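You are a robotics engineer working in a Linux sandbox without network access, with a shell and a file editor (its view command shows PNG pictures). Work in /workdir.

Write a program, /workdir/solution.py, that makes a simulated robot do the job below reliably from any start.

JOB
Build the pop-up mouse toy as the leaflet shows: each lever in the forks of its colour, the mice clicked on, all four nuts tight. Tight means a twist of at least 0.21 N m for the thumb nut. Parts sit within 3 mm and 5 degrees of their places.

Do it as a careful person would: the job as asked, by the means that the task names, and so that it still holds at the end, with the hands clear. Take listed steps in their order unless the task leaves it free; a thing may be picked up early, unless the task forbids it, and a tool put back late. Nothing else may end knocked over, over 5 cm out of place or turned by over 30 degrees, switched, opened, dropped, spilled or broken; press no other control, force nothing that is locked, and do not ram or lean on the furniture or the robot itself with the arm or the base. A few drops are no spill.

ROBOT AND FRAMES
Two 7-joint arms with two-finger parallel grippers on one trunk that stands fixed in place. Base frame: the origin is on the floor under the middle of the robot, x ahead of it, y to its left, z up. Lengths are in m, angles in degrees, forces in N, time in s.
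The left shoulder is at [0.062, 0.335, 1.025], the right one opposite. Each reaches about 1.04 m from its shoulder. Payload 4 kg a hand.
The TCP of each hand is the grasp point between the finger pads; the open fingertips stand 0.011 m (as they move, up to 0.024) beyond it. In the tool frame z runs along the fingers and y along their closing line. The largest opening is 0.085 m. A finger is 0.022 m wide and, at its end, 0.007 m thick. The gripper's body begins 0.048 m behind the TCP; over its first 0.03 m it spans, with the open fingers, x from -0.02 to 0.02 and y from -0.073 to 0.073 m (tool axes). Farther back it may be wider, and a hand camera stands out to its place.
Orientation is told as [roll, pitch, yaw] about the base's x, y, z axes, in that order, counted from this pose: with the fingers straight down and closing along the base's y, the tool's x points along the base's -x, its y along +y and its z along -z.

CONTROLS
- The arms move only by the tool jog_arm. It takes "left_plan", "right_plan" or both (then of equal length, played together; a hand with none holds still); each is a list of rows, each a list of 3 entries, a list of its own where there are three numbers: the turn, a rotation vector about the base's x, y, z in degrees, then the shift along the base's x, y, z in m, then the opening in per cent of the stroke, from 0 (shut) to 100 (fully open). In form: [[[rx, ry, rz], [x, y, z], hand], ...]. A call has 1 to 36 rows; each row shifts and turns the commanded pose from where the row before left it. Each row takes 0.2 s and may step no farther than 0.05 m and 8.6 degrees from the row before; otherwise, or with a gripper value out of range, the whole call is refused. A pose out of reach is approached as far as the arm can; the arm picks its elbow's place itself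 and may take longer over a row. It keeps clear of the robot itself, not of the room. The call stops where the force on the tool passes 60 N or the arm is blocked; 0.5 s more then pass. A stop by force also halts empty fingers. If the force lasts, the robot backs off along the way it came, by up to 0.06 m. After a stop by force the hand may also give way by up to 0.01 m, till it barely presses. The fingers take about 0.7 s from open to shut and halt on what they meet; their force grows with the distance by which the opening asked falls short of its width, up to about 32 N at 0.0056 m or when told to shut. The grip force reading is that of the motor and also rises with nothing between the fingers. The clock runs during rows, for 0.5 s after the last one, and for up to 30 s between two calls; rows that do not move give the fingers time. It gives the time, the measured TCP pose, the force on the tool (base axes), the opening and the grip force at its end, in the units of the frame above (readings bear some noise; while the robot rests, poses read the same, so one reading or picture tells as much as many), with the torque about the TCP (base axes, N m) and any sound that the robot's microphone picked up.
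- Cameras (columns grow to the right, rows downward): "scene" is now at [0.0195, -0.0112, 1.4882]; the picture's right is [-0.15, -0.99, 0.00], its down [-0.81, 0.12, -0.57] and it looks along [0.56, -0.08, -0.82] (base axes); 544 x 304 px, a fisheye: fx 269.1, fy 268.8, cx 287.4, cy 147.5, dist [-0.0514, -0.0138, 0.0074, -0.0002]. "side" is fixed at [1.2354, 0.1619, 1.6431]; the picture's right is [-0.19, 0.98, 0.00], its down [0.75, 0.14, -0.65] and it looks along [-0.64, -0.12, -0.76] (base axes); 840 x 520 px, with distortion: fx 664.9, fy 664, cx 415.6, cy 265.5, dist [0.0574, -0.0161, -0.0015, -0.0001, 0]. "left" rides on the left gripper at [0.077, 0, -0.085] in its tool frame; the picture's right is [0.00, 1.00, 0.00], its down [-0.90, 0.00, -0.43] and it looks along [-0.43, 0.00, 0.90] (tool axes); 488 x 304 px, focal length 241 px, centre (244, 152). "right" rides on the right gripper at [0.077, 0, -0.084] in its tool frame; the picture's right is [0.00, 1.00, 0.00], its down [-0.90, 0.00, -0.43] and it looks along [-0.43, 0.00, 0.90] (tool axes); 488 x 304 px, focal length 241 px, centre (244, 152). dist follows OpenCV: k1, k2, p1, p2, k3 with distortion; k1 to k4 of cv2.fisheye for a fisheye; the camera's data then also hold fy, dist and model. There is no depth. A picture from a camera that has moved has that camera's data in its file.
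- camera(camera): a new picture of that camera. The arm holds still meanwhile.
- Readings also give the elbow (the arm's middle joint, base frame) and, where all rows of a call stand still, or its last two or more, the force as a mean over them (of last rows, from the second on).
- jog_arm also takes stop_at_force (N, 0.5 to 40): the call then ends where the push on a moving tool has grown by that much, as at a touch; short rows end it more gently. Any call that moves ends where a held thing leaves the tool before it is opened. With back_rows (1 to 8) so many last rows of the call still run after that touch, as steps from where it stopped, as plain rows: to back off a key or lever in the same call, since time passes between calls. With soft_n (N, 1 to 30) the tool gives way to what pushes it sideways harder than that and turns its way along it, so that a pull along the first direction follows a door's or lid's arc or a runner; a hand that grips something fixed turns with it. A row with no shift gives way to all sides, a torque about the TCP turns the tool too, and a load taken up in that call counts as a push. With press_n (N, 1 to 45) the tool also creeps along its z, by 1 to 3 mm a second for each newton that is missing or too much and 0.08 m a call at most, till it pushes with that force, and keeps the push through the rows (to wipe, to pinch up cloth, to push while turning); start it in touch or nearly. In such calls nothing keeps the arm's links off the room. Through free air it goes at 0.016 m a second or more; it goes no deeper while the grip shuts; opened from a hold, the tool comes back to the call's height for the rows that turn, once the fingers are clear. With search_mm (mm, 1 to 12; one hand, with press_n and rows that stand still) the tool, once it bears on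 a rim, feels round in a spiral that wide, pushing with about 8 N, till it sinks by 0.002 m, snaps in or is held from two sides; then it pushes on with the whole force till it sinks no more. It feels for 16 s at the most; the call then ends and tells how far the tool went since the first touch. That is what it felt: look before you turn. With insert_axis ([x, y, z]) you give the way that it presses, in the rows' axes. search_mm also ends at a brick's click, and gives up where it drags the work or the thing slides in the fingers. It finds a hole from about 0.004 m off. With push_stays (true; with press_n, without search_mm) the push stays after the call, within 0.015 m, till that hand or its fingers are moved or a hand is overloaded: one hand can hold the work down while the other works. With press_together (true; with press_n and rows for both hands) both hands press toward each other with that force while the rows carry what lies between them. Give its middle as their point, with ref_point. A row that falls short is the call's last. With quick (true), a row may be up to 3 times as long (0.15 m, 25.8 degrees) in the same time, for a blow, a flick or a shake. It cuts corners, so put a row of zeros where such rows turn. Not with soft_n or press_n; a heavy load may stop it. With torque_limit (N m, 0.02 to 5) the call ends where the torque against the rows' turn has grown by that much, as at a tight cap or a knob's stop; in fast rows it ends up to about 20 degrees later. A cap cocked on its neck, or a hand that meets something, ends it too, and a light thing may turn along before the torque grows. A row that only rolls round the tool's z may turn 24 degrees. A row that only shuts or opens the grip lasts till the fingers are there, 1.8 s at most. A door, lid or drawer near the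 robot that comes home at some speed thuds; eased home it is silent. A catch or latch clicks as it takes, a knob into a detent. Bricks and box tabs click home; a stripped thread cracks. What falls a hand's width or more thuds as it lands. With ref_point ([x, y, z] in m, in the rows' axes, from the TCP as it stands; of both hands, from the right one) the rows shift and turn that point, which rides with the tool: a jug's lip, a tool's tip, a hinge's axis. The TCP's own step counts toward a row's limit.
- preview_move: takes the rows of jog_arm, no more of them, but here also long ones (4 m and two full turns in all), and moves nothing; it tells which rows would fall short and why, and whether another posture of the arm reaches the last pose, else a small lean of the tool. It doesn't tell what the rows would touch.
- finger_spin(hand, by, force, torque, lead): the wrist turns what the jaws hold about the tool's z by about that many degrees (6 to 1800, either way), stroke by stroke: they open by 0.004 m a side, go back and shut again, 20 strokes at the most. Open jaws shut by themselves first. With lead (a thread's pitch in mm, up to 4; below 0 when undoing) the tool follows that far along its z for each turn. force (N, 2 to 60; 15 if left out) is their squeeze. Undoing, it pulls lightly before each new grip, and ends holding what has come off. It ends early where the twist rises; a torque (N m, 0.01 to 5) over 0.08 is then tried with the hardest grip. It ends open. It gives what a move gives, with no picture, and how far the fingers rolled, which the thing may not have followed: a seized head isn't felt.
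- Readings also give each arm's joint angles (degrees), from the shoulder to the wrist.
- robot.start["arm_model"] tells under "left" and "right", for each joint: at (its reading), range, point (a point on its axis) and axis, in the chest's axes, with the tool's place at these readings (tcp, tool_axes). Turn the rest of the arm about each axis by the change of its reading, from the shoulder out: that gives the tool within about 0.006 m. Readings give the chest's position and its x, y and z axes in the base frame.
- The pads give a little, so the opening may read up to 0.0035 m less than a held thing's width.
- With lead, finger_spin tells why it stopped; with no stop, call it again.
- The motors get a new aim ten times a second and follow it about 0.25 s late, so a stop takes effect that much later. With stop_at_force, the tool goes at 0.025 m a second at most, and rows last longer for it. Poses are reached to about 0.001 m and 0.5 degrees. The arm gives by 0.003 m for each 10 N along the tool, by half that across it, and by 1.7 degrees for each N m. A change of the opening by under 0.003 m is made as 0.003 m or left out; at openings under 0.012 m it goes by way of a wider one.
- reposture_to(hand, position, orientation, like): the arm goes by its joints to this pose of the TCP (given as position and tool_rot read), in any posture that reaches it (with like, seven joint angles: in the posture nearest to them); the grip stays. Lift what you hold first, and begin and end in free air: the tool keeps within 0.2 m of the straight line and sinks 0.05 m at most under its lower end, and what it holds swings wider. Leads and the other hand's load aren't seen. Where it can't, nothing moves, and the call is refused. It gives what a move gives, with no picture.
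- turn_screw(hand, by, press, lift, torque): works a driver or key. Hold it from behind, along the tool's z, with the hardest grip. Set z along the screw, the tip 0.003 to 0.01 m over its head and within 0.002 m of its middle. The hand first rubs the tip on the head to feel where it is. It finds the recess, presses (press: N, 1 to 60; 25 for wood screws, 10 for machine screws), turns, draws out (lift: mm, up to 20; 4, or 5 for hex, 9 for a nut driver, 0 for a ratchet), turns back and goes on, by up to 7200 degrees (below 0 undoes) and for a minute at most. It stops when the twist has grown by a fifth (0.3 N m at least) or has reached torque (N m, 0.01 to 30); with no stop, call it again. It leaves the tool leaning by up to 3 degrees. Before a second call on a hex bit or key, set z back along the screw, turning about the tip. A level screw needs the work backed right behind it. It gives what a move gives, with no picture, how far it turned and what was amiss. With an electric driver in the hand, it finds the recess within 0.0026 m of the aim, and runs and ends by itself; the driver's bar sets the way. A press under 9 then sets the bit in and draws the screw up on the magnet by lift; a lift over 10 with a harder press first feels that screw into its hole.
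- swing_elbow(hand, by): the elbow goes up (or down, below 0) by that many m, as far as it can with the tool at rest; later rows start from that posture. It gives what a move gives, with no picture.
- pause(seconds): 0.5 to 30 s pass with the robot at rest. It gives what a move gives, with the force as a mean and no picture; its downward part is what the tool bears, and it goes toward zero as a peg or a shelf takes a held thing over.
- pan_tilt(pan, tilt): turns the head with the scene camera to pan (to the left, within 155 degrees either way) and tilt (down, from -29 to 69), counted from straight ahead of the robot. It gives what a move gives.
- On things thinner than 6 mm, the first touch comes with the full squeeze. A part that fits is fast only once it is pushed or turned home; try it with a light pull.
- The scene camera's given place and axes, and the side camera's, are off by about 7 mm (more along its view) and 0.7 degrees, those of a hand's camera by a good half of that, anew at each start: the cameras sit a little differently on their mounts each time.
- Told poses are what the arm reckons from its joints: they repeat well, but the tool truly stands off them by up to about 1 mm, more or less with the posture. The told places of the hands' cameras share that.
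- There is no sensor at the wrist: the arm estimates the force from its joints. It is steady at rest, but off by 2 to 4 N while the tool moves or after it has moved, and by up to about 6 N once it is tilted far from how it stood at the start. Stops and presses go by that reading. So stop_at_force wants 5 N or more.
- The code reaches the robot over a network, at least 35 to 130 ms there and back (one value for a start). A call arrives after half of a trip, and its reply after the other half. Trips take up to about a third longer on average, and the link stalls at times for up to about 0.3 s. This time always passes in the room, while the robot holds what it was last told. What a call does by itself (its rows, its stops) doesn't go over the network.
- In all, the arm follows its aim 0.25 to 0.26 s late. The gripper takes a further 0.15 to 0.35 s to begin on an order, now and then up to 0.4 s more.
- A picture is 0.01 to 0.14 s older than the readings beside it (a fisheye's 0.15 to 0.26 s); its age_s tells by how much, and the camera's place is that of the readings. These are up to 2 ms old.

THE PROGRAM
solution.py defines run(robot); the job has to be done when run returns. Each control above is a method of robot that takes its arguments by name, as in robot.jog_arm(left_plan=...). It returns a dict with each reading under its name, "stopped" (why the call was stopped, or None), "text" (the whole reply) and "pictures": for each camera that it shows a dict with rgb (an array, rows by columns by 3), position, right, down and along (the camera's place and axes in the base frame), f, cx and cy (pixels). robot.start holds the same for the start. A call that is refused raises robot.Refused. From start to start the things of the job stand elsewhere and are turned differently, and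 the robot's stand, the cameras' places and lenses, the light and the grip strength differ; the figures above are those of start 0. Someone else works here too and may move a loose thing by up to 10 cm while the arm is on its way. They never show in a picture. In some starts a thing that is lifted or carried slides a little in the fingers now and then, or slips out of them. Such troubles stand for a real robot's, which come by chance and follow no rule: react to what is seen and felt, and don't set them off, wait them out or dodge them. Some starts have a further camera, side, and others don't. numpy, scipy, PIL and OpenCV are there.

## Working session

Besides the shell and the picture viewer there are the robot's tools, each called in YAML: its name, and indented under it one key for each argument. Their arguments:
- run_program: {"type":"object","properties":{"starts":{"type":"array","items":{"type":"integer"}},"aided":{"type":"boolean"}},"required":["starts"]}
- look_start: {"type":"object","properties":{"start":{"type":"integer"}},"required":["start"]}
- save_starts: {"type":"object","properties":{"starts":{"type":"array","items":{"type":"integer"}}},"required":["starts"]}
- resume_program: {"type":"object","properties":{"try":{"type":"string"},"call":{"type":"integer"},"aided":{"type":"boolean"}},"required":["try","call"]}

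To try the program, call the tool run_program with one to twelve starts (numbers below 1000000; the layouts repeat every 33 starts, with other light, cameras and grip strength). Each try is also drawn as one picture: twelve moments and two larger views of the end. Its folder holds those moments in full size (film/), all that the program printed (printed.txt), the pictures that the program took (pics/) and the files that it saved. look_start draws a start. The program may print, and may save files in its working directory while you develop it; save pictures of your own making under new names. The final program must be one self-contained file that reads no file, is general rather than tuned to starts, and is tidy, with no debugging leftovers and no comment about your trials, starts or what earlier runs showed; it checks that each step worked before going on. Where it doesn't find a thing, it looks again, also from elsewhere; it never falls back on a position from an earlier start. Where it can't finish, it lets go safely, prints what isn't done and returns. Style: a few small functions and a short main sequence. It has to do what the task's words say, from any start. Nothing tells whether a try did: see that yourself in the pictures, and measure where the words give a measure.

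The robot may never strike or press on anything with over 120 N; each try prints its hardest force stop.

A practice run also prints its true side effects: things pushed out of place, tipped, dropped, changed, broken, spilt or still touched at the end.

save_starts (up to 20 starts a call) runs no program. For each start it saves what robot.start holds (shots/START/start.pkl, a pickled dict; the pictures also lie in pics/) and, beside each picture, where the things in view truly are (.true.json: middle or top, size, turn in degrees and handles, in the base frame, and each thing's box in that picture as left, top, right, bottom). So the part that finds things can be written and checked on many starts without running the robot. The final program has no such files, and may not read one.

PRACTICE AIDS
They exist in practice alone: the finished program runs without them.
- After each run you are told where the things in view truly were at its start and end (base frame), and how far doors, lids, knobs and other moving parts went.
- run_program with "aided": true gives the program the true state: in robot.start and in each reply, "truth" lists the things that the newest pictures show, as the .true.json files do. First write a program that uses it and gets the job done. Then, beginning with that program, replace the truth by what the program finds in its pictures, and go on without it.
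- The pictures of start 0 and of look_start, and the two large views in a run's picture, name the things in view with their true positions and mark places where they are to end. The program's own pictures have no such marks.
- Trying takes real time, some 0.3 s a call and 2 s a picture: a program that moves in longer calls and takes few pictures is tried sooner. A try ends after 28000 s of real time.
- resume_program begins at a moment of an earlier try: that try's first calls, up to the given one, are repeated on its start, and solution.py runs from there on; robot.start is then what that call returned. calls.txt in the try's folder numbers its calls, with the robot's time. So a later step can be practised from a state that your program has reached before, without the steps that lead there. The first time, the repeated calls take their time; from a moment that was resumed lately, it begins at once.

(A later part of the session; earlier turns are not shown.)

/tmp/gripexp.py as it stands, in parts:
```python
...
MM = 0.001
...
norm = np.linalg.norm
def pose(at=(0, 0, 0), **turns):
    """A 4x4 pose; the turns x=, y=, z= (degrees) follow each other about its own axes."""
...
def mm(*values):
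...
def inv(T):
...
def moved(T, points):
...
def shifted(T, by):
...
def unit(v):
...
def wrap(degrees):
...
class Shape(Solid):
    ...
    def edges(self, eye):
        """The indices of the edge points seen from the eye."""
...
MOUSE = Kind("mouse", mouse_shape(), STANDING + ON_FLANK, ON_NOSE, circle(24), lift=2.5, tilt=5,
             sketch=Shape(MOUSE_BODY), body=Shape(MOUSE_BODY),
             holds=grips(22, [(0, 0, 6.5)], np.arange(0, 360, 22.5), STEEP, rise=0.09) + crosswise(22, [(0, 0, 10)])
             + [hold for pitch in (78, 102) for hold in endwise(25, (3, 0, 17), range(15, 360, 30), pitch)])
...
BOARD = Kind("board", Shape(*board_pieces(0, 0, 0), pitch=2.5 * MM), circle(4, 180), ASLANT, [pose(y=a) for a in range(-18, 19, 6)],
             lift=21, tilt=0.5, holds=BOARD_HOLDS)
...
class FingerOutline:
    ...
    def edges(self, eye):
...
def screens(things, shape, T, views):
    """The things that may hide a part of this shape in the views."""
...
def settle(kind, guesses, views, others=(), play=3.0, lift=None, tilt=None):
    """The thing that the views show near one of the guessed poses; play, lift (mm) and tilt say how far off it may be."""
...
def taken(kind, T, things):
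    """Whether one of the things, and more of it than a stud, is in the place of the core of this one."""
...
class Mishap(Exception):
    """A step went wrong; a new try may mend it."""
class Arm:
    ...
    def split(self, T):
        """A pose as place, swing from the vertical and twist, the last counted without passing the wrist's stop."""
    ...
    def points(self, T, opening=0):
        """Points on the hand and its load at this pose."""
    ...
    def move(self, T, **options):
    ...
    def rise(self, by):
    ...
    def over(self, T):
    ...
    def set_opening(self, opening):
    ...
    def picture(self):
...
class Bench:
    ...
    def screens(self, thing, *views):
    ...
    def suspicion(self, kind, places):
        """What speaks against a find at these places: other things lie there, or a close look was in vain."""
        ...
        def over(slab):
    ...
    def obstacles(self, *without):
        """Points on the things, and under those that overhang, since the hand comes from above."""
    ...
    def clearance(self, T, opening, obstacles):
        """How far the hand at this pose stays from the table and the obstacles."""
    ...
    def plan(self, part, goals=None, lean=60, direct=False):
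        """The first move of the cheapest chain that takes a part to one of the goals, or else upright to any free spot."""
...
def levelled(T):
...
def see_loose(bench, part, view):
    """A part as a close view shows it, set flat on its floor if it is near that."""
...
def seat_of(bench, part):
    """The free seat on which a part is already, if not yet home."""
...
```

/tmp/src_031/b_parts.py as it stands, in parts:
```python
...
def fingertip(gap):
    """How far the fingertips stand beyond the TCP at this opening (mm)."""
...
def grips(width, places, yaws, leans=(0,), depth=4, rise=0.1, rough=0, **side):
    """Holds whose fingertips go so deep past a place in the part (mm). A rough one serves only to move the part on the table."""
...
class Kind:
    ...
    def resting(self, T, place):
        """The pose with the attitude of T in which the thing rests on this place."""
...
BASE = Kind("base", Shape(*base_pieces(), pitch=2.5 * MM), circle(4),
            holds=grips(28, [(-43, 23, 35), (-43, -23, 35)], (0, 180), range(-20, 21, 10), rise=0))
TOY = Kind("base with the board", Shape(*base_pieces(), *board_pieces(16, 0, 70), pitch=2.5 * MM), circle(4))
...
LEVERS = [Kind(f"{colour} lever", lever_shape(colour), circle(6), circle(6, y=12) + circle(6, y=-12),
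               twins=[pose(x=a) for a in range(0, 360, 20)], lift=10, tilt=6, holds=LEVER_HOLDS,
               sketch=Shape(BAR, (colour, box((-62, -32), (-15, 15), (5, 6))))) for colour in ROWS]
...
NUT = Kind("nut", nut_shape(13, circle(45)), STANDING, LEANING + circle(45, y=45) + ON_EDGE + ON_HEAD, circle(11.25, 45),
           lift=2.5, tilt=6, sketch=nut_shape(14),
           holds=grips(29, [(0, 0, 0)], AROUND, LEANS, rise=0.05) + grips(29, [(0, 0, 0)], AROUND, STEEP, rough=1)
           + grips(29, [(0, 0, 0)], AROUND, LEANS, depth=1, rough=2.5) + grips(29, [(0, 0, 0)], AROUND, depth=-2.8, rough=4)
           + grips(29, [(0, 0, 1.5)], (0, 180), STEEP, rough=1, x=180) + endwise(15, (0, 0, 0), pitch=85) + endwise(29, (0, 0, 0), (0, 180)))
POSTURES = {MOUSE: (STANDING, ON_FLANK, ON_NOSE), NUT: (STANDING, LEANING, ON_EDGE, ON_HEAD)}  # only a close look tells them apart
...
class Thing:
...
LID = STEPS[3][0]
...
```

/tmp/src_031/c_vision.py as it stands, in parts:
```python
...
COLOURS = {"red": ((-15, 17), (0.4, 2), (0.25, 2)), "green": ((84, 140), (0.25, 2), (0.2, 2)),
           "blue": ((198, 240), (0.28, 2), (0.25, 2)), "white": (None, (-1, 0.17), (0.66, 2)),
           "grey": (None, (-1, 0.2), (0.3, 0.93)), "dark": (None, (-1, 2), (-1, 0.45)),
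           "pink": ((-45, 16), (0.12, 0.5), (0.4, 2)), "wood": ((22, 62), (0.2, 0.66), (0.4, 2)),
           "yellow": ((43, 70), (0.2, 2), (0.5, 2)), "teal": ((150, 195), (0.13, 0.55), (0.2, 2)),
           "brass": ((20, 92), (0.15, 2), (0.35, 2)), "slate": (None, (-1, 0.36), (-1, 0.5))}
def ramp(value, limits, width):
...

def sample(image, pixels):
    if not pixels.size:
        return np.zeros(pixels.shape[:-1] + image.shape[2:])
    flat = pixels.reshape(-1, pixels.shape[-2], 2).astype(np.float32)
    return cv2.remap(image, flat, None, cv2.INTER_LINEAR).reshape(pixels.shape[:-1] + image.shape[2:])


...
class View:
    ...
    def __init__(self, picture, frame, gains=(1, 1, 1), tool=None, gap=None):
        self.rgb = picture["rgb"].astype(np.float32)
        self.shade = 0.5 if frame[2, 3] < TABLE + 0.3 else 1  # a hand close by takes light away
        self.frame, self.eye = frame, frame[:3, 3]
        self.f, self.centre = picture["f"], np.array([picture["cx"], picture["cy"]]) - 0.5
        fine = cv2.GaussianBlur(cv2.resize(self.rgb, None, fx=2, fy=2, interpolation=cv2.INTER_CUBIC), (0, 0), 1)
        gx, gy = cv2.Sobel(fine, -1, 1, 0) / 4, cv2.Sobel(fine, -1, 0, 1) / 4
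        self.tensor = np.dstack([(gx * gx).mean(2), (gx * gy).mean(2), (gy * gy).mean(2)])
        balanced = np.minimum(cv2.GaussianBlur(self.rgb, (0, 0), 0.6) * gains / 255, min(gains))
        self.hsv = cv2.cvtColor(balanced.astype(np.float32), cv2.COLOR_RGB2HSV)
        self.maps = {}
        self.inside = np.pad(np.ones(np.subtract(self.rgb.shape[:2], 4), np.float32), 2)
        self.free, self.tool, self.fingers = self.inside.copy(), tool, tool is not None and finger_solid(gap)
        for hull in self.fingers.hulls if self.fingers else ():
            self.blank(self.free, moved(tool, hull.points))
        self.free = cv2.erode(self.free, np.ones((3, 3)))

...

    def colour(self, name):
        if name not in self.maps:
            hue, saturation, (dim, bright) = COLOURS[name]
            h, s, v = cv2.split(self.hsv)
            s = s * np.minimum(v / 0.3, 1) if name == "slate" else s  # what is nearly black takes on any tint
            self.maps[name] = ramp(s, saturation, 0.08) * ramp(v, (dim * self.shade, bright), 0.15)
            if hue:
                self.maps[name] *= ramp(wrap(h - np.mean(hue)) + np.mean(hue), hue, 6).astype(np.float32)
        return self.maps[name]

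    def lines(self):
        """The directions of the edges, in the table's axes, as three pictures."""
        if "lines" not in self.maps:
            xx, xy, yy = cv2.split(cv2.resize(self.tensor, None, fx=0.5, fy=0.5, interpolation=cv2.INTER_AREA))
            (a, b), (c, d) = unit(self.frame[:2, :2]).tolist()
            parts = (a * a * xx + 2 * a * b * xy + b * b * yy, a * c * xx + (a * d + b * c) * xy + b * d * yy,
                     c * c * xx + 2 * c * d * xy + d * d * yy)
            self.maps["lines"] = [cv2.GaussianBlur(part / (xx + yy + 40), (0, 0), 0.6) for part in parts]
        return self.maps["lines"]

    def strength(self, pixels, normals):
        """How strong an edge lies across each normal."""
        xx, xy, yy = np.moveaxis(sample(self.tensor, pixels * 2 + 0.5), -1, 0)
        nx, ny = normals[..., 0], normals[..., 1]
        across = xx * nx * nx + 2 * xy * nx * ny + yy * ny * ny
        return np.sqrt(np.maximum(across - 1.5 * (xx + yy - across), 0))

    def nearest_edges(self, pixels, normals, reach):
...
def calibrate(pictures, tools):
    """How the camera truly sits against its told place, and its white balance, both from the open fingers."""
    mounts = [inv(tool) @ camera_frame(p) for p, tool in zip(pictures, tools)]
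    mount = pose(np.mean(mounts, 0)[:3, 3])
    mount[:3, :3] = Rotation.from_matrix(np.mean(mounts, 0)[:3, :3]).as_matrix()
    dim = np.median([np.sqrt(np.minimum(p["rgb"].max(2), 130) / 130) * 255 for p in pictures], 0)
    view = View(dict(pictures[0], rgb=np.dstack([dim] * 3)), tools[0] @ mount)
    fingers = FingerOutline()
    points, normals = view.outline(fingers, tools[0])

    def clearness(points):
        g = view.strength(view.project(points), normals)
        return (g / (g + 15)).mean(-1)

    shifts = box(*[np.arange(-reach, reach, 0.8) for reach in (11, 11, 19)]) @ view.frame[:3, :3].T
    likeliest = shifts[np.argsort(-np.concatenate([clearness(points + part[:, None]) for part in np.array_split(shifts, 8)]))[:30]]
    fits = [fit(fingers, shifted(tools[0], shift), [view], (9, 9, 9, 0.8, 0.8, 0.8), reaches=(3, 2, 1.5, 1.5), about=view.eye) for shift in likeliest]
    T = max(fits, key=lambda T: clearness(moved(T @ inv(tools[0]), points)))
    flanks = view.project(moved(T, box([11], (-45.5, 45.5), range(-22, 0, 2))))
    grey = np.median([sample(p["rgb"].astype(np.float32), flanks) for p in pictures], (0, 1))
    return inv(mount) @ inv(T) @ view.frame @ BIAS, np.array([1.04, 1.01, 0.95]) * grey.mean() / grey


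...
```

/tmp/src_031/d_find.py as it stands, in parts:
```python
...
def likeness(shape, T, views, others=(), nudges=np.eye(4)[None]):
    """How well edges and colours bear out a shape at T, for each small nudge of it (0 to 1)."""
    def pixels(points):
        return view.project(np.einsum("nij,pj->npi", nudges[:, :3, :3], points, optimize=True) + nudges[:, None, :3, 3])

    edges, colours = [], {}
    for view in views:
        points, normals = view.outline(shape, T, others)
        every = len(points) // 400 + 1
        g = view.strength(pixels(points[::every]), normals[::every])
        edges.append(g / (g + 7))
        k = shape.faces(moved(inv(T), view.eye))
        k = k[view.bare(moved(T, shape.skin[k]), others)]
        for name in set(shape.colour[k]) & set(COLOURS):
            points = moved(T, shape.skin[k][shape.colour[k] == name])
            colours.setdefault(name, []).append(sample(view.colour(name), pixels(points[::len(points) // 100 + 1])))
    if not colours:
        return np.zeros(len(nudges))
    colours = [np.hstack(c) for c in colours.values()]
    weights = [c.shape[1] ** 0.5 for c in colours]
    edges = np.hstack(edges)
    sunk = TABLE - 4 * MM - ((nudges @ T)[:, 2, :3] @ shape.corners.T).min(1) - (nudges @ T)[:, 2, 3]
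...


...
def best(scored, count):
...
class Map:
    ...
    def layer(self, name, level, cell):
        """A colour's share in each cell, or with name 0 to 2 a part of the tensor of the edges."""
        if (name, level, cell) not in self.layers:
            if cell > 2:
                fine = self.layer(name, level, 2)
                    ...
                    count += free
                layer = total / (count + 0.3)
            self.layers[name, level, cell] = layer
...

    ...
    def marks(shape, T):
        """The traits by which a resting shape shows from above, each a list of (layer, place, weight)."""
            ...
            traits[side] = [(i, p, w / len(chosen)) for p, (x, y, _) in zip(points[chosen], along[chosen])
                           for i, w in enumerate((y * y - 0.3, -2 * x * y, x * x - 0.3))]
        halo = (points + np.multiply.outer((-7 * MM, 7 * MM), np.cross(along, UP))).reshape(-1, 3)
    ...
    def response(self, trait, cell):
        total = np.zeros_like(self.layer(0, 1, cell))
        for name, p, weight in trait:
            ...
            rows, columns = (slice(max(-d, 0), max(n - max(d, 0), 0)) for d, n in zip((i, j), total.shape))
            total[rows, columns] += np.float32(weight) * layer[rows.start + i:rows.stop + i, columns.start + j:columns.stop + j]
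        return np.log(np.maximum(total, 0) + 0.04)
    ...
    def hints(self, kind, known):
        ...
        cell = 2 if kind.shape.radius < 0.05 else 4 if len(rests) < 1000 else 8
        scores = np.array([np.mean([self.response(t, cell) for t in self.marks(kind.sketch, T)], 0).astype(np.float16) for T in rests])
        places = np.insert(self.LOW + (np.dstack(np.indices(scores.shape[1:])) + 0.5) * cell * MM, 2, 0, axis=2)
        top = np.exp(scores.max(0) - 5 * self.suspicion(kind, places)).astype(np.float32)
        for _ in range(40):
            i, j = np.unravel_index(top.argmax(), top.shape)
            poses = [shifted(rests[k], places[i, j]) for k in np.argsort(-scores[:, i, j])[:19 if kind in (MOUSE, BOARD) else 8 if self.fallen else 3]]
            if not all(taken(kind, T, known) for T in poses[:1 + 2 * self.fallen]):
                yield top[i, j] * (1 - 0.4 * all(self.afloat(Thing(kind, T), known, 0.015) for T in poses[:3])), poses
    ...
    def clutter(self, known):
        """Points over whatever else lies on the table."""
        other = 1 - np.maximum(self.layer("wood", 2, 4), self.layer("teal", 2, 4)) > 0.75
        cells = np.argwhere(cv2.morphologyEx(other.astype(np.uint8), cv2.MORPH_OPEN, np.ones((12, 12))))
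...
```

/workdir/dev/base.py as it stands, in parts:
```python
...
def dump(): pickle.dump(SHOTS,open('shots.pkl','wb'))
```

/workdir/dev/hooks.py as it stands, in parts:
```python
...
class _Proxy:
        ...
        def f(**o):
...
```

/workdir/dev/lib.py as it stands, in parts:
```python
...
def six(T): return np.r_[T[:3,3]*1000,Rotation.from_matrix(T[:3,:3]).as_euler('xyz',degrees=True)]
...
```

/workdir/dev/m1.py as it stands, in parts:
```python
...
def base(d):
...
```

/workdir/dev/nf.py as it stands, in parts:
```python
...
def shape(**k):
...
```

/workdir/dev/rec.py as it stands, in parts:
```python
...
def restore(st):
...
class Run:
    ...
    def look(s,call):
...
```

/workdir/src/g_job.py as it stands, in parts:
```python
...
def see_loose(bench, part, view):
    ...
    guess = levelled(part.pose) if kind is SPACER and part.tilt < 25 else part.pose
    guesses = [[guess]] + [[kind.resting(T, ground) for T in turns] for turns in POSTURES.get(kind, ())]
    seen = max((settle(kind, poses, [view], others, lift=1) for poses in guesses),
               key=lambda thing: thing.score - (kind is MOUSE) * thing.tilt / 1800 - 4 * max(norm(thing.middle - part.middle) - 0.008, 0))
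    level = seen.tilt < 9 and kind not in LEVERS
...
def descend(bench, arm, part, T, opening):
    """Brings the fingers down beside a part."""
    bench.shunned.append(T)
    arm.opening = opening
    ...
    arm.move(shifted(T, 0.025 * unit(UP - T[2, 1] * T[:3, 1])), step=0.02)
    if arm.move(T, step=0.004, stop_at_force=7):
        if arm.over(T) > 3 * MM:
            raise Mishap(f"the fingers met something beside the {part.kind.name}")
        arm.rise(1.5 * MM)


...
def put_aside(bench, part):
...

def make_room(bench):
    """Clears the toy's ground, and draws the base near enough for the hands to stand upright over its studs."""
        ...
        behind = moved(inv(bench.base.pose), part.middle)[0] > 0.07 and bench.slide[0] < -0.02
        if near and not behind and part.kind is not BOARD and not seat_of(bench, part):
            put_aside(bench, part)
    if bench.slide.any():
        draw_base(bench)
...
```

View /tmp/o.png

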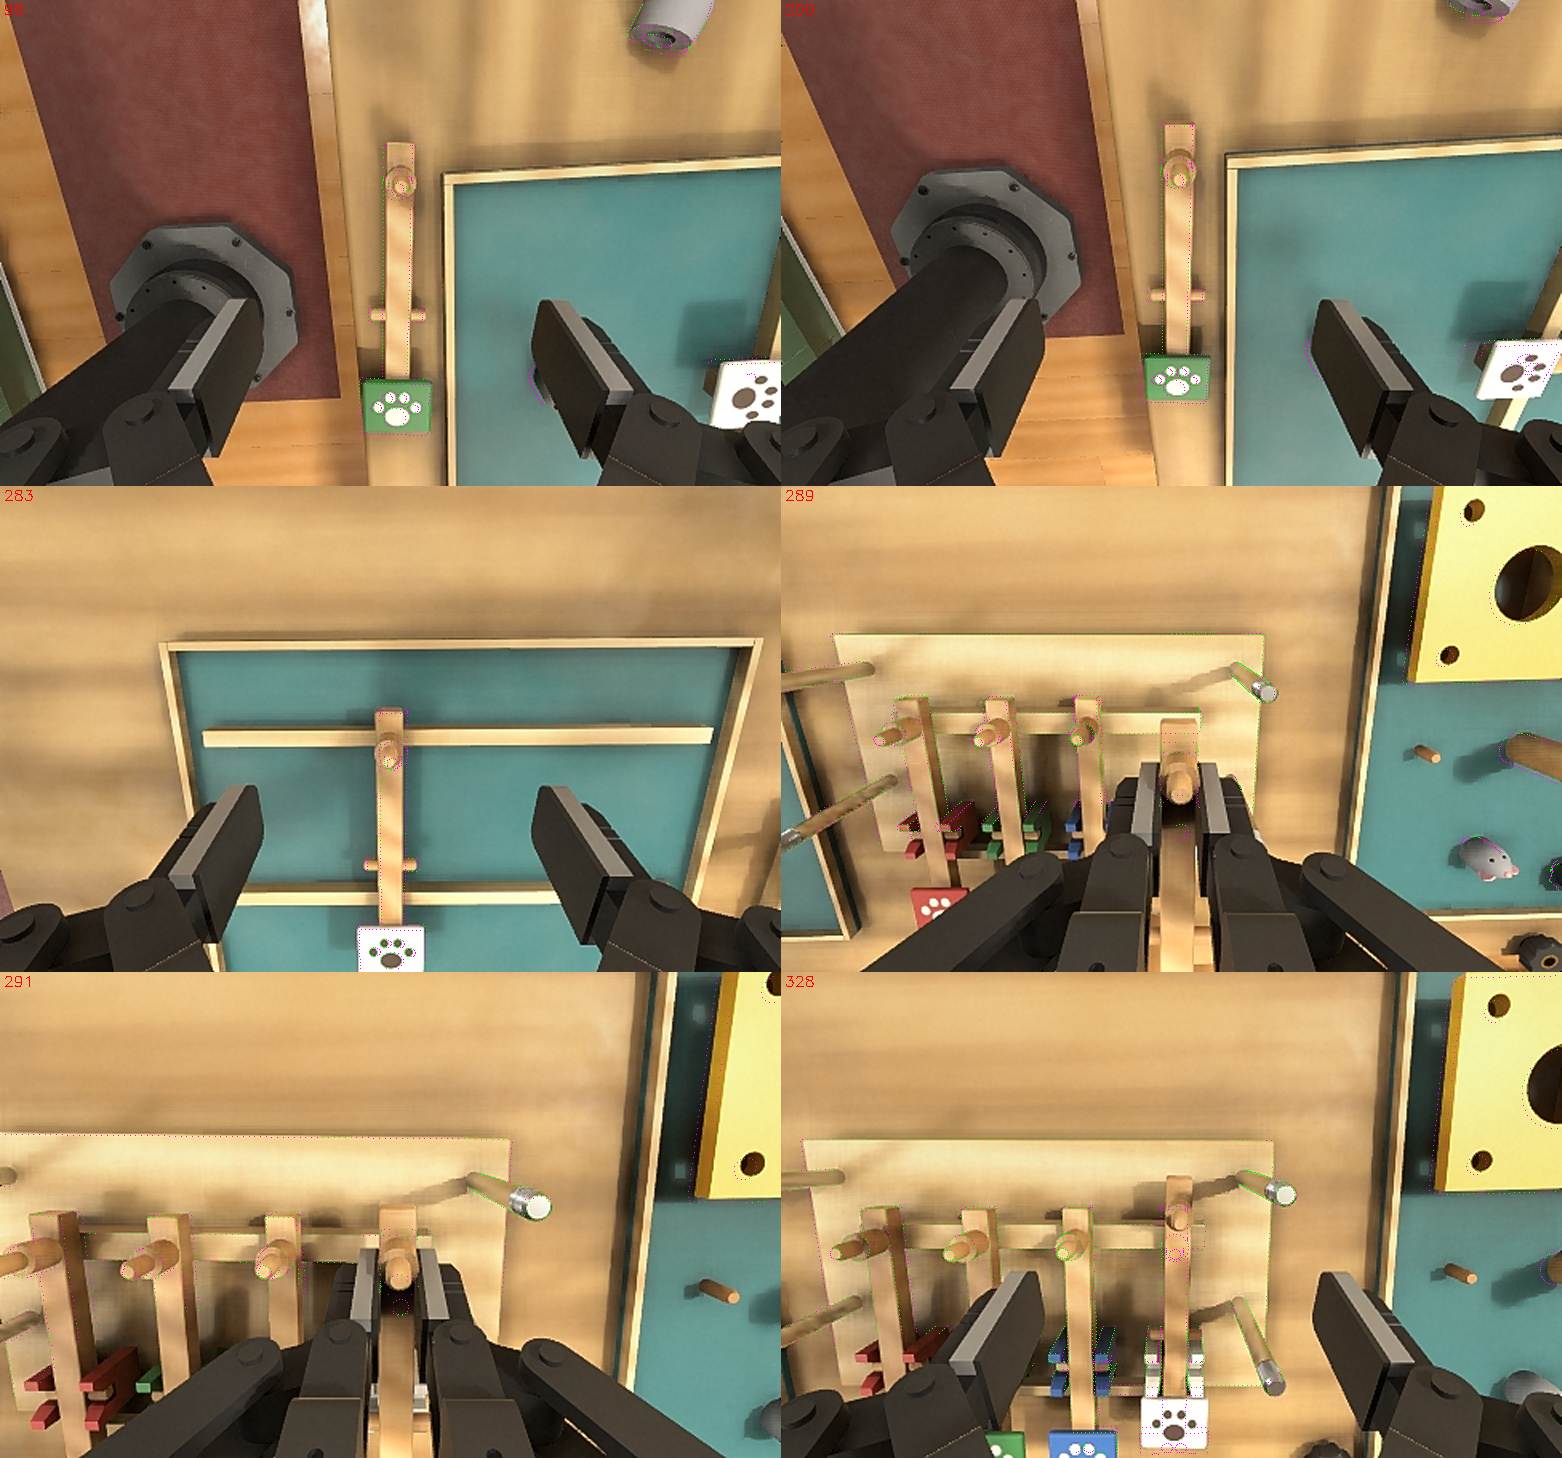

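```bash
cd /workdir/dev; export OMP_NUM_THREADS=1 OPENBLAS_NUM_THREADS=1; cat > t2.py <<'E'
from rec import *
import re
cases=[]
for d in sys.argv[1:]:
  d=os.path.basename(d)
  try: r=Run(d)
  except Exception: continue
  L=open(r.dir+'/log.txt').read().split('\n'); call=0; ap=False
  for l in L:
    m=re.match(r'  #(\d+)',l)
    if m: call=int(m[1])
    if l.startswith('- '): ap=l.startswith('- approach')
    m=re.match(r'see_part (\w+ lever)',l)
    if m and ap and call+1 in r.looks: cases.append((d,call+1,m[1]))
pickle.dump(cases,open('/tmp/levercases.pkl','wb'))
for d,c,name in cases:
    r=Run(d); b,arm,v=r.look(c); p=[t for t in b.things if t.kind.name==name][0]
    if seat_of(b,p): continue
    o=b.screens(p,v); s=see_loose(b,p,v); f=settle(p.kind,[p.pose],[v],o,lift=1); k=settle(p.kind,[levelled(p.pose)],[v],o,lift=1,tilt=.3)
    if norm(s.middle-k.middle)>.002 or abs(s.tilt-k.tilt)>2: print(d[:3],d[-3:],c,name[:3],six(p.pose)[2:5].round(1),'|',six(s.pose)[2:5].round(1),f'{f.score:.2f} | {k.score:.2f}',six(k.pose)[2].round(1),((s.middle-k.middle)*1000).round(1),flush=True)
print(len(cases))
E
python t2.py ../runs/025_* ../runs/026_* ../runs/030_* ../runs/031_*
```

```text
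025 149 76 gre [755.   -7.9   0.2] | [756.4  -8.7  -0.2] 0.76 | 0.72 753.0 [-1.1  3.3  3.3]
025 150 98 gre [764.5  -1.2   7.4] | [764.7   0.4   6.8] 0.80 | 0.72 762.3 [-0.6  8.8  1.4]
025 151 63 gre [754.5   0.3   0.2] | [756.7   0.4  -1.7] 0.82 | 0.82 754.5 [0.2 0.1 2.4]
025 153 76 gre [761.2  -1.4  -6.5] | [761.7  -0.6  -6.4] 0.81 | 0.74 757.9 [0.1 0.6 4.6]
025 158 76 gre [759.   37.6   0.4] | [760.   36.    1.2] 0.73 | 0.68 759.9 [ 0.1 -0.4  0.4]
025 158 103 blu [767.1 -16.3  -6.3] | [769.8 -15.7  -7.7] 0.78 | 0.71 767.0 [2.5 0.8 4. ]
026 159 108 gre [755.6 -10.7   0.3] | [756.9 -10.1   0.2] 0.78 | 0.73 755.9 [0.1 1.2 0.8]
026 160 108 gre [754.7  -6.9   0.1] | [756.3  -6.5  -1.1] 0.76 | 0.75 754.8 [0.2 1.1 1.7]
026 160 135 blu [766.6  -1.8  -0.1] | [767.7   2.   -1.2] 0.76 | 0.77 768.7 [-2.3 -0.1 -0.8]
026 163 88 gre [764.6   1.1 -10.2] | [765.6   0.7 -10.2] 0.80 | 0.64 762.0 [0.3 4.6 4.9]
026 163 122 whi [768.7   0.4  -0.3] | [763.6   0.5  -3.1] 0.73 | 0.79 768.3 [-7.7 -0.1 -4.2]
026 164 108 gre [762.7  -6.    9. ] | [768.2   2.5   8.7] 0.77 | 0.72 764.5 [-5.5 11.2  2.2]
026 164 110 gre [768.2   2.5   8.7] | [766.5   5.4   7.9] 0.74 | 0.70 772.8 [-1.8 -1.5 -7.6]
026 178 98 gre [761.3  -5.4  -7.6] | [763.   -3.8  -7.6] 0.79 | 0.69 756.8 [ 0.8 -0.5  7.1]
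026 178 100 gre [763.   -3.8  -7.6] | [763.4  -3.2  -8. ] 0.77 | 0.68 757.8 [0.3 0.1 6.6]
026 178 117 blu [770.    0.1   0.1] | [767.1  -0.4  -0.8] 0.78 | 0.80 768.6 [-2.2  0.  -1.4]
026 178 134 whi [768.3  -2.6  -0.5] | [763.5  -0.4  -3. ] 0.69 | 0.75 768.5 [-8.   0.1 -4.5]
026 178 199 whi [796.7  -0.3  10.3] | [796.4  -0.3  11.3] 0.75 | 0.65 796.8 [ 9.5 -1.  -2.3]
026 179 63 gre [762.5   2.2  -3.5] | [764.7   1.9  -4. ] 0.82 | 0.78 765.1 [0.2 0.  0. ]
030 203 80 gre [765.7  -0.2   7.3] | [765.6  -1.1   7.3] 0.80 | 0.72 764.3 [1.3 7.8 0.2]
030 204 112 gre [755.5   6.    0.3] | [755.7   7.6  -0.2] 0.68 | 0.67 755.9 [-0.8 -0.3 -0.5]
030 204 156 whi [769.    0.9  -0.5] | [768.9  -1.   -2.6] 0.75 | 0.77 769.2 [-2.4  0.1  0.1]
030 205 93 gre [764.8  -6.6  -9.9] | [765.5  -5.2  -9.7] 0.79 | 0.68 759.6 [0.2 0.8 7. ]
030 206 103 gre [761.6   1.    6.5] | [766.   -0.3   7.5] 0.73 | 0.67 760.7 [-0.1  8.8  4.2]
030 207 126 gre [765.4   1.7   8.5] | [766.7   1.5   7.7] 0.77 | 0.68 766.5 [-0.4  7.7 -1. ]
031 208 121 gre [763.9   3.3  -9. ] | [764.5   2.7  -8.8] 0.76 | 0.62 764.1 [1.7 5.3 1.6]
031 209 78 gre [760.8   3.7  -5.6] | [761.1   5.7  -5.3] 0.78 | 0.72 755.1 [-0.4 -3.   6.5]
031 209 80 gre [761.1   5.7  -5.3] | [761.5   5.8  -5.9] 0.84 | 0.77 757.4 [-0.5  0.6  4.9]
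031 209 126 whi [760.   0.   0.] | [761.6   0.5   0.5] 0.82 | 0.81 759.4 [-0.  -1.8  2.2]
031 210 249 gre [754.8  -2.6   2.4] | [756.3   0.   -1.1] 0.84 | 0.83 754.4 [-0.  -0.4  2. ]
031 210 283 whi [769.   -1.5  -0. ] | [764.4  -0.   -3.9] 0.72 | 0.78 769.2 [-8.8 -0.1 -4.1]
031 210 376 whi [782.9  -0.2  -4.8] | [780.8   0.2  -4.5] 0.71 | 0.70 788.1 [-0.   0.2 15.4]
031 211 88 gre [763.3  -3.7  -7.5] | [763.8  -2.7  -8.3] 0.71 | 0.61 758.4 [0.2 0.2 6.4]
031 212 63 gre [764.    2.3  -3.6] | [766.4   2.3  -5.7] 0.83 | 0.76 760.9 [ 1.8 -0.8  6.3]
031 212 107 whi [760.   0.   0.] | [761.7  -0.9   0.5] 0.83 | 0.83 759.5 [-0.   1.6  2.2]
031 213 85 gre [762.5   3.6  -9.1] | [763.4   3.6  -7.5] 0.78 | 0.69 758.4 [-0.4  0.3  5.8]
031 213 102 blu [763.5 -12.7  -3.3] | [764.8  -7.5  -3.8] 0.73 | 0.67 761.2 [ 1.5 -1.9  4.5]
031 214 109 gre [764.1   3.2   7.1] | [766.4   5.    7.5] 0.77 | 0.69 766.0 [-4.   6.6 -0.8]
128
```

```bash
cd /workdir; export OMP_NUM_THREADS=1 OPENBLAS_NUM_THREADS=1; python - <<'E'
import sys; sys.path.insert(0,'/workdir/dev'); from ed import sub
f='src/c_vision.py'
sub(f,'''def sample(image, pixels):''','''def packed(shares):
    """Shares from 0 to 1 as bytes, which keeps the many maps small."""
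    return cv2.convertScaleAbs(shares, alpha=255)


def sample(image, pixels):''')
sub(f,'''        self.rgb = picture["rgb"].astype(np.float32)
''','''        self.rgb, self.gains = picture["rgb"], np.float32(gains)
''')
sub(f,'''        fine = cv2.GaussianBlur(cv2.resize(self.rgb, None, fx=2, fy=2, interpolation=cv2.INTER_CUBIC), (0, 0), 1)
        gx, gy = cv2.Sobel(fine, -1, 1, 0) / 4, cv2.Sobel(fine, -1, 0, 1) / 4
        self.tensor = np.dstack([(gx * gx).mean(2), (gx * gy).mean(2), (gy * gy).mean(2)])
        balanced = np.minimum(cv2.GaussianBlur(self.rgb, (0, 0), 0.6) * gains / 255, min(gains))
        self.hsv = cv2.cvtColor(balanced.astype(np.float32), cv2.COLOR_RGB2HSV)
''','')
sub(f,'np.subtract(self.rgb.shape[:2], 4), np.float32), 2)','np.subtract(self.rgb.shape[:2], 4), np.uint8), 2)')
sub(f,'''    def colour(self, name):
        if name not in self.maps:
            hue, saturation, (dim, bright) = COLOURS[name]
            h, s, v = cv2.split(self.hsv)
            s = s * np.minimum(v / 0.3, 1) if name == "slate" else s  # what is nearly black takes on any tint
            self.maps[name] = ramp(s, saturation, 0.08) * ramp(v, (dim * self.shade, bright), 0.15)
            if hue:
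                self.maps[name] *= ramp(wrap(h - np.mean(hue)) + np.mean(hue), hue, 6).astype(np.float32)
        return self.maps[name]

    def lines(self):
        """The directions of the edges, in the table's axes, as three pictures."""
        if "lines" not in self.maps:
            xx, xy, yy = cv2.split(cv2.resize(self.tensor, None, fx=0.5, fy=0.5, interpolation=cv2.INTER_AREA))
            (a, b), (c, d) = unit(self.frame[:2, :2]).tolist()
            parts = (a * a * xx + 2 * a * b * xy + b * b * yy, a * c * xx + (a * d + b * c) * xy + b * d * yy,
                     c * c * xx + 2 * c * d * xy + d * d * yy)
            self.maps["lines"] = [cv2.GaussianBlur(part / (xx + yy + 40), (0, 0), 0.6) for part in parts]
        return self.maps["lines"]
''','''    def colour(self, name):
        """How well each pixel matches a colour."""
        if name not in self.maps:
            hue, saturation, (dim, bright) = COLOURS[name]
            balanced = np.minimum(cv2.GaussianBlur(np.float32(self.rgb), (0, 0), 0.6) * self.gains / 255, self.gains.min())
            h, s, v = cv2.split(cv2.cvtColor(balanced, cv2.COLOR_RGB2HSV))
            s = s * np.minimum(v / 0.3, 1) if name == "slate" else s  # what is nearly black takes on any tint
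            tint = ramp(wrap(h - np.mean(hue)) + np.mean(hue), hue, 6) if hue else 1
            self.maps[name] = packed(tint * ramp(s, saturation, 0.08) * ramp(v, (dim * self.shade, bright), 0.15))
        return self.maps[name]

    @lru_cache(5)
    def tensor(self):
        """The products of the picture's gradients, at twice its size."""
        fine = cv2.GaussianBlur(cv2.resize(np.float32(self.rgb), None, fx=2, fy=2, interpolation=cv2.INTER_CUBIC), (0, 0), 1)
        gx, gy = cv2.Sobel(fine, -1, 1, 0, scale=0.25), cv2.Sobel(fine, -1, 0, 1, scale=0.25)
        return cv2.merge([cv2.transform(a * b, np.full((1, 3), 1 / 3)) for a, b in ((gx, gx), (gx, gy), (gy, gy))])

    def lines(self):
        """Three pictures: the edges that lie across the table's x, its diagonal and its y."""
        if "lines" not in self.maps:
            xx, xy, yy = cv2.split(cv2.resize(self.tensor(), None, fx=0.5, fy=0.5, interpolation=cv2.INTER_AREA))
            x, y = np.float32(unit(self.frame[:2, :2]))
            parts = (a * a * xx + 2 * a * b * xy + b * b * yy for a, b in (x, (x + y) / 2 ** 0.5, y))
            self.maps["lines"] = [packed(cv2.GaussianBlur(part / (xx + yy + 40), (0, 0), 0.6)) for part in parts]
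        return self.maps["lines"]
''')
sub(f,'sample(self.tensor, pixels','sample(self.tensor(), pixels')
sub(f,'np.array_split(shifts, 8)','np.array_split(shifts, 40)')
f='src/d_find.py'
sub(f,'pixels(points[::len(points) // 100 + 1])))','pixels(points[::len(points) // 100 + 1])) / 255)')
sub(f,'''or with name 0 to 2 a part of the tensor of the edges."""''','''or with name 0 to 2 that of the edges in one direction."""''')
sub(f,'layer = total / (count + 0.3)','layer = packed(total / (count + 0.3) / 255)')
sub(f,'''                           for i, w in enumerate((y * y - 0.3, -2 * x * y, x * x - 0.3))]''','''                            for i, w in enumerate((y * (x + y) - 0.3, -2 * x * y, x * (x + y) - 0.3))]''')
sub(f,'total = np.zeros_like(self.layer(0, 1, cell))','total = np.zeros_like(self.layer(0, 1, cell), np.float32)')
sub(f,'np.float32(weight) * layer','np.float32(weight / 255) * layer')
sub(f,'''        scores = np.array([np.mean([self.response(t, cell) for t in self.marks(kind.sketch, T)], 0).astype(np.float16) for T in rests])
        places = np.insert(self.LOW + (np.dstack(np.indices(scores.shape[1:])) + 0.5) * cell * MM, 2, 0, axis=2)
        top = np.exp(scores.max(0) - 5 * self.suspicion(kind, places)).astype(np.float32)
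        for _ in range(40):
            i, j = np.unravel_index(top.argmax(), top.shape)
            poses = [shifted(rests[k], places[i, j]) for k in np.argsort(-scores[:, i, j])[:19 if kind in (MOUSE, BOARD) else 8 if self.fallen else 3]]
''','''        count = 19 if kind in (MOUSE, BOARD) else 8 if self.fallen else 3
        scores, top = [], 0
        for T in rests:
            score = np.exp(np.mean([self.response(trait, cell) for trait in self.marks(kind.sketch, T)], 0))
            scores.append(packed(score))
            top = np.maximum(top, score)
        places = np.insert(self.LOW + (np.dstack(np.indices(top.shape)) + 0.5) * cell * MM, 2, 0, axis=2)
        top *= np.exp(-5 * self.suspicion(kind, places))
        for _ in range(40):
            i, j = np.unravel_index(top.argmax(), top.shape)
            poses = [shifted(T, places[i, j]) for T in best(zip((int(score[i, j]) for score in scores), rests), count)]
''')
sub(f,'''other = 1 - np.maximum(self.layer("wood", 2, 4), self.layer("teal", 2, 4)) > 0.75''','''other = np.maximum(self.layer("wood", 2, 4), self.layer("teal", 2, 4)) / 255 < 0.25''')
E
cd dev; python mem.py 031_start214 44; python mem.py 031_start211 566 | tail -9
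```

```text
import (107, 149)
views (123, 149)
leaflet False 1 1.0s (222, 222) 16 2
lever tray False 1 1.7s (229, 229) 26 3
spacer tray False 1 1.6s (229, 229) 40 5
base False 1 6.7s (248, 248) 100 14
board False 1 5.3s (253, 253) 102 14
red lever False 1 3.6s (253, 253) 108 15
green lever False 1 3.4s (255, 255) 112 15
blue lever False 1 4.2s (255, 255) 116 16
white lever False 1 3.6s (255, 255) 120 16
nut False 4 4.7s (260, 260) 123 17
spacer False 4 2.4s (260, 260) 128 18
mouse False 4 11.7s (264, 264) 132 19
board True 0 0.0s (264, 264) 0 0
red lever True 0 0.0s (264, 264) 0 0
green lever True 0 0.0s (264, 264) 0 0
blue lever True 0 0.0s (264, 264) 0 0
white lever True 0 0.0s (264, 264) 0 0
nut True 0 0.0s (264, 264) 0 0
spacer True 0 0.0s (264, 264) 0 0
mouse True 0 0.0s (264, 264) 0 0
end (264, 264) 37
board True 0 0.0s (233, 233) 0 0
red lever True 0 0.0s (233, 233) 0 0
green lever True 0 0.0s (233, 233) 0 0
blue lever True 0 0.0s (233, 233) 0 0
white lever True 0 0.0s (233, 233) 0 0
nut True 1 15.9s (301, 301) 99 22
spacer True 0 0.0s (301, 301) 99 22
mouse True 0 0.0s (301, 301) 99 22
end (301, 301) 22
```

```bash
cd /workdir; export OMP_NUM_THREADS=1 OPENBLAS_NUM_THREADS=1; python - <<'E'
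import sys; sys.path.insert(0,'/workdir/dev'); from ed import sub
f='src/g_job.py'
sub(f,'''    guesses = [[guess]] + [[kind.resting(T, ground) for T in turns] for turns in POSTURES.get(kind, ())]
    seen = max((settle(kind, poses, [view], others, lift=1) for poses in guesses),
''','''    guesses = [([guess], 0.3), ([guess], kind.tilt)] + [([kind.resting(T, ground) for T in turns], kind.tilt) for turns in POSTURES.get(kind, ())]
    seen = max((settle(kind, poses, [view], others, lift=1, tilt=tilt) for poses, tilt in guesses[kind not in LEVERS:]),
''')
sub(f,'''    """Brings the fingers down beside a part."""
''','''    """Brings the fingers down beside a part; if their backs rub on something at the end, closer to it."""
''')
sub(f,'''    if arm.move(T, step=0.004, stop_at_force=7):
        if arm.over(T) > 3 * MM:
            raise Mishap(f"the fingers met something beside the {part.kind.name}")
        arm.rise(1.5 * MM)
''','''    touched = arm.move(T, step=0.004, stop_at_force=7)
    if touched and opening and 3 * MM < arm.over(T) < 7 * MM:
        arm.rise(1 * MM)
        arm.set_opening(arm.width + 2.5)
        touched = arm.move(T, step=0.002, stop_at_force=7)
    if touched and arm.over(T) > 3 * MM:
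        raise Mishap(f"the fingers met something beside the {part.kind.name}")
    if touched:
        arm.rise(1.5 * MM)
''')
sub('src/b_parts.py','[(-43, 23, 35), (-43, -23, 35)]','list(product((-43, -48), (23, -23), [35]))')
E
cd dev; python t2.py ../runs/026_start163 ../runs/026_start178 ../runs/031_start210 ../runs/030_start204 ../runs/026_start160 | grep -v gre; cat > t3.py <<'E'
from rec import *
for d,c in (('031_start211',794),('031_start211',44),('031_start214',44),('030_start204',44),('030_start207',44),('031_start210',44)):
    r=Run(d); b=restore(r.states[c][0])
    for st in (0,4):
        b.stuck=st
        m=b.plan(b.base,[b.base.pose],direct=True); print(d,c,st,m.arm.side,six(inv(b.base.pose)@m.pick@pose(mm(0,0,fingertip(28)))), b.clearance(m.pick,34,b.obstacles(b.base))*1000)
E
python t3.py
```

```text
026 178 199 whi [796.7  -0.3  10.3] | [796.4  -0.3  11.3] 0.75 | 0.65 796.8 [ 9.5 -1.  -2.3]
031 210 376 whi [782.9  -0.2  -4.8] | [780.8   0.2  -4.5] 0.71 | 0.70 788.1 [-0.   0.2 15.4]
031 210 386 whi [760.   0.   0.] | [760.5  -0.3  -0. ] 0.73 | 0.73 758.9 [0.  1.5 1.6]
31
031_start211 794 0 right [-47.31 -23.    31.06 180.   -10.    -0.  ] 2.7698489755651097
031_start211 794 4 right [-47.31 -23.    31.06 180.   -10.    -0.  ] 2.7698489755651097
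031_start211 44 0 right [-48. -23.  31. 180.   0.  -0.] 19.566476407950617
031_start211 44 4 right [-48. -23.  31. 180.   0.  -0.] 19.566476407950617
031_start214 44 0 right [-48. -23.  31. 180.   0.  -0.] 17.99500234845175
031_start214 44 4 right [-48. -23.  31. 180.   0.  -0.] 17.99500234845175Traceback (most recent call last):
  File "/workdir/dev/t3.py", line 3, in <module>
    r=Run(d); b=restore(r.states[c][0])
                        ~~~~~~~~^^^
KeyError: 44
```

```bash
cd /workdir; export OMP_NUM_THREADS=1 OPENBLAS_NUM_THREADS=1; python - <<'E'
import sys; sys.path.insert(0,'/workdir/dev'); from ed import sub
f='src/g_job.py'
sub(f,'''    guesses = [([guess], 0.3), ([guess], kind.tilt)] + [([kind.resting(T, ground) for T in turns], kind.tilt) for turns in POSTURES.get(kind, ())]
    seen = max((settle(kind, poses, [view], others, lift=1, tilt=tilt) for poses, tilt in guesses[kind not in LEVERS:]),
               key=lambda thing:''','''    guesses = [[guess]] + [[kind.resting(T, ground) for T in turns] for turns in POSTURES.get(kind, ())]
    finds = [settle(kind, poses, [view], others, lift=1) for poses in guesses]
    if kind in LEVERS:  # one view tells little about their slope
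        finds.append(settle(kind, [guess], [view], others, lift=1, tilt=0.3))
    seen = max(finds, key=lambda thing:''')
sub('src/b_parts.py','''holds=grips(28, list(product((-43, -48), (23, -23), [35])), (0, 180), range(-20, 21, 10), rise=0))''',
'''holds=[hold for u, rough in ((-43, -0.5), (-48, 0))
                   for hold in grips(28, [(u, 23, 35), (u, -23, 35)], (0, 180), range(-20, 21, 10), rise=0, rough=rough)])''')
sub(f,'''        if near and not behind and part.kind is not BOARD and not seat_of(bench, part):
            put_aside(bench, part)
''','''        if (near and not behind and part.kind is not BOARD and not seat_of(bench, part)) or on_the_brink(bench, part):
            put_aside(bench, part)
''')
sub(f,'''def make_room(bench):''','''def on_the_brink(bench, part):
    """Whether it is a nut that the tray would push off the table if it shifted as the board is taken."""
    ahead, aside, _ = moved(inv(bench.trays[1].pose), part.middle)
    return part.kind is NUT and LID not in bench.seated and -0.18 < ahead < -0.145 and abs(aside) < 0.14


def make_room(bench):''')
E
cd dev; sed -i "s/('030_start204',44),//" t3.py; python t3.py; cat > t4.py <<'E'
from rec import *
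for d in sorted(glob.glob('../runs/02[56]_*')+glob.glob('../runs/03[01]_*')):
    d=os.path.basename(d)
    try: r=Run(d)
    except Exception: continue
    b=restore(r.states[min(r.states)][0])
    for p in b.loose:
        if on_the_brink(b,p):
            m=b.plan(p); print(d,six(p.pose),m.arm.side,m.width,six(m.pick),six(m.target),m.final,on_the_brink(b,Thing(NUT,m.target)))
E
python t4.py
```

```text
031_start211 794 0 right [-47.31 -23.    31.06 180.   -10.    -0.  ] 2.7698489755651097
031_start211 794 4 right [-47.31 -23.    31.06 180.   -10.    -0.  ] 2.7698489755651097
031_start211 44 0 right [-43. -23.  31. 180.   0.  -0.] 19.538873000326305
031_start211 44 4 right [-43. -23.  31. 180.   0.  -0.] 19.538873000326305
031_start214 44 0 right [-43. -23.  31. 180.   0.  -0.] 17.993456208241998
031_start214 44 4 right [-43. -23.  31. 180.   0.  -0.] 17.993456208241998
025_start150 [ 451.61 -368.32  760.69   -2.94  -14.19   13.68] right 29 [ 449.96 -368.59  780.71 -179.11   -4.45   -1.64] [ 520.   -384.    762.62    0.      0.      0.  ] True False
025_start153 [ 399.06 -291.23  756.52   -0.99   -0.51    8.6 ] right 29 [ 398.84 -290.92  776.12  179.18   -0.75   -6.4 ] [ 468.   -224.    762.62    0.      0.     30.  ] True False
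025_start153 [ 407.86 -356.08  761.59  108.53   70.27  109.7 ] left 29 [ 392.03 -356.68  776.15  180.     38.84 -177.81] [ 428.     36.    764.85 -180.     88.84  -57.81] False False
025_start157 [ 436.03 -377.71  758.17    0.97    1.87  -14.35] right 29 [ 436.57 -378.19  777.76 -179.03    1.87  -14.35] [ 520.   -368.    762.62    0.      0.      0.  ] True False
025_start158 [ 449.4  -321.8   756.68   -1.99   -0.89   -0.93] right 29 [ 449.11 -321.12  776.27  178.01   -0.89   -0.93] [ 516.   -300.    762.62    0.      0.     30.  ] True False
026_start159 [ 490.2  -325.59  757.23    1.19    0.51   18.4 ] right 29 [ 490.5  -325.92  776.82 -179.23    1.04  -11.6 ] [ 568.   -332.    762.62    0.      0.     60.  ] True False
026_start160 [ 489.66 -339.03  757.76    0.1     0.87   43.09] right 29 [ 489.9  -338.86  777.36  179.3     0.52  -16.91] [ 568.   -344.    762.62    0.      0.     30.  ] True False
026_start160 [ 489.39 -269.99  757.81    0.22    0.71   70.37] right 29 [ 489.54 -269.79  777.41  179.37    0.39   -4.63] [ 556.   -240.    762.62    0.      0.     90.  ] True False
026_start163 [ 549.34 -123.68  760.05  -17.41   -7.88   73.05] right 29 [ 546.13 -124.64  779.86 -176.77   -8.79   -3.12] [584.   -68.   757.62   0.     0.    90.  ] True False
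026_start164 [ 555.22 -194.67  759.72  -18.82  -13.84   53.46] right 29 [ 548.86 -196.89  782.33 -166.01   -8.56  -38.67] [ 620.   -172.    762.62    0.      0.     90.  ] True False
026_start178 [ 439.91 -306.11  758.92   -1.17   -0.23    5.72] right 29 [ 439.79 -305.72  778.52  178.93   -0.53   -9.27] [ 480.   -224.    757.62    0.      0.     30.  ] True FalseTraceback (most recent call last):
  File "/workdir/dev/t3.py", line 3, in <module>
    r=Run(d); b=restore(r.states[c][0])
                        ~~~~~~~~^^^
KeyError: 44
Traceback (most recent call last):
  File "/workdir/dev/t4.py", line 9, in <module>
    m=b.plan(p); print(d,six(p.pose),m.arm.side,m.width,six(m.pick),six(m.target),m.final,on_the_brink(b,Thing(NUT,m.target)))
  File "/workdir/src/f_bench.py", line 214, in plan
    return self.shove(part, obstacles)
           ~~~~~~~~~~^^^^^^^^^^^^^^^^^
  File "/workdir/src/f_bench.py", line 255, in shove
    raise Mishap(f"no way to move the {part.kind.name}")
lib.Mishap: no way to move the nut
```

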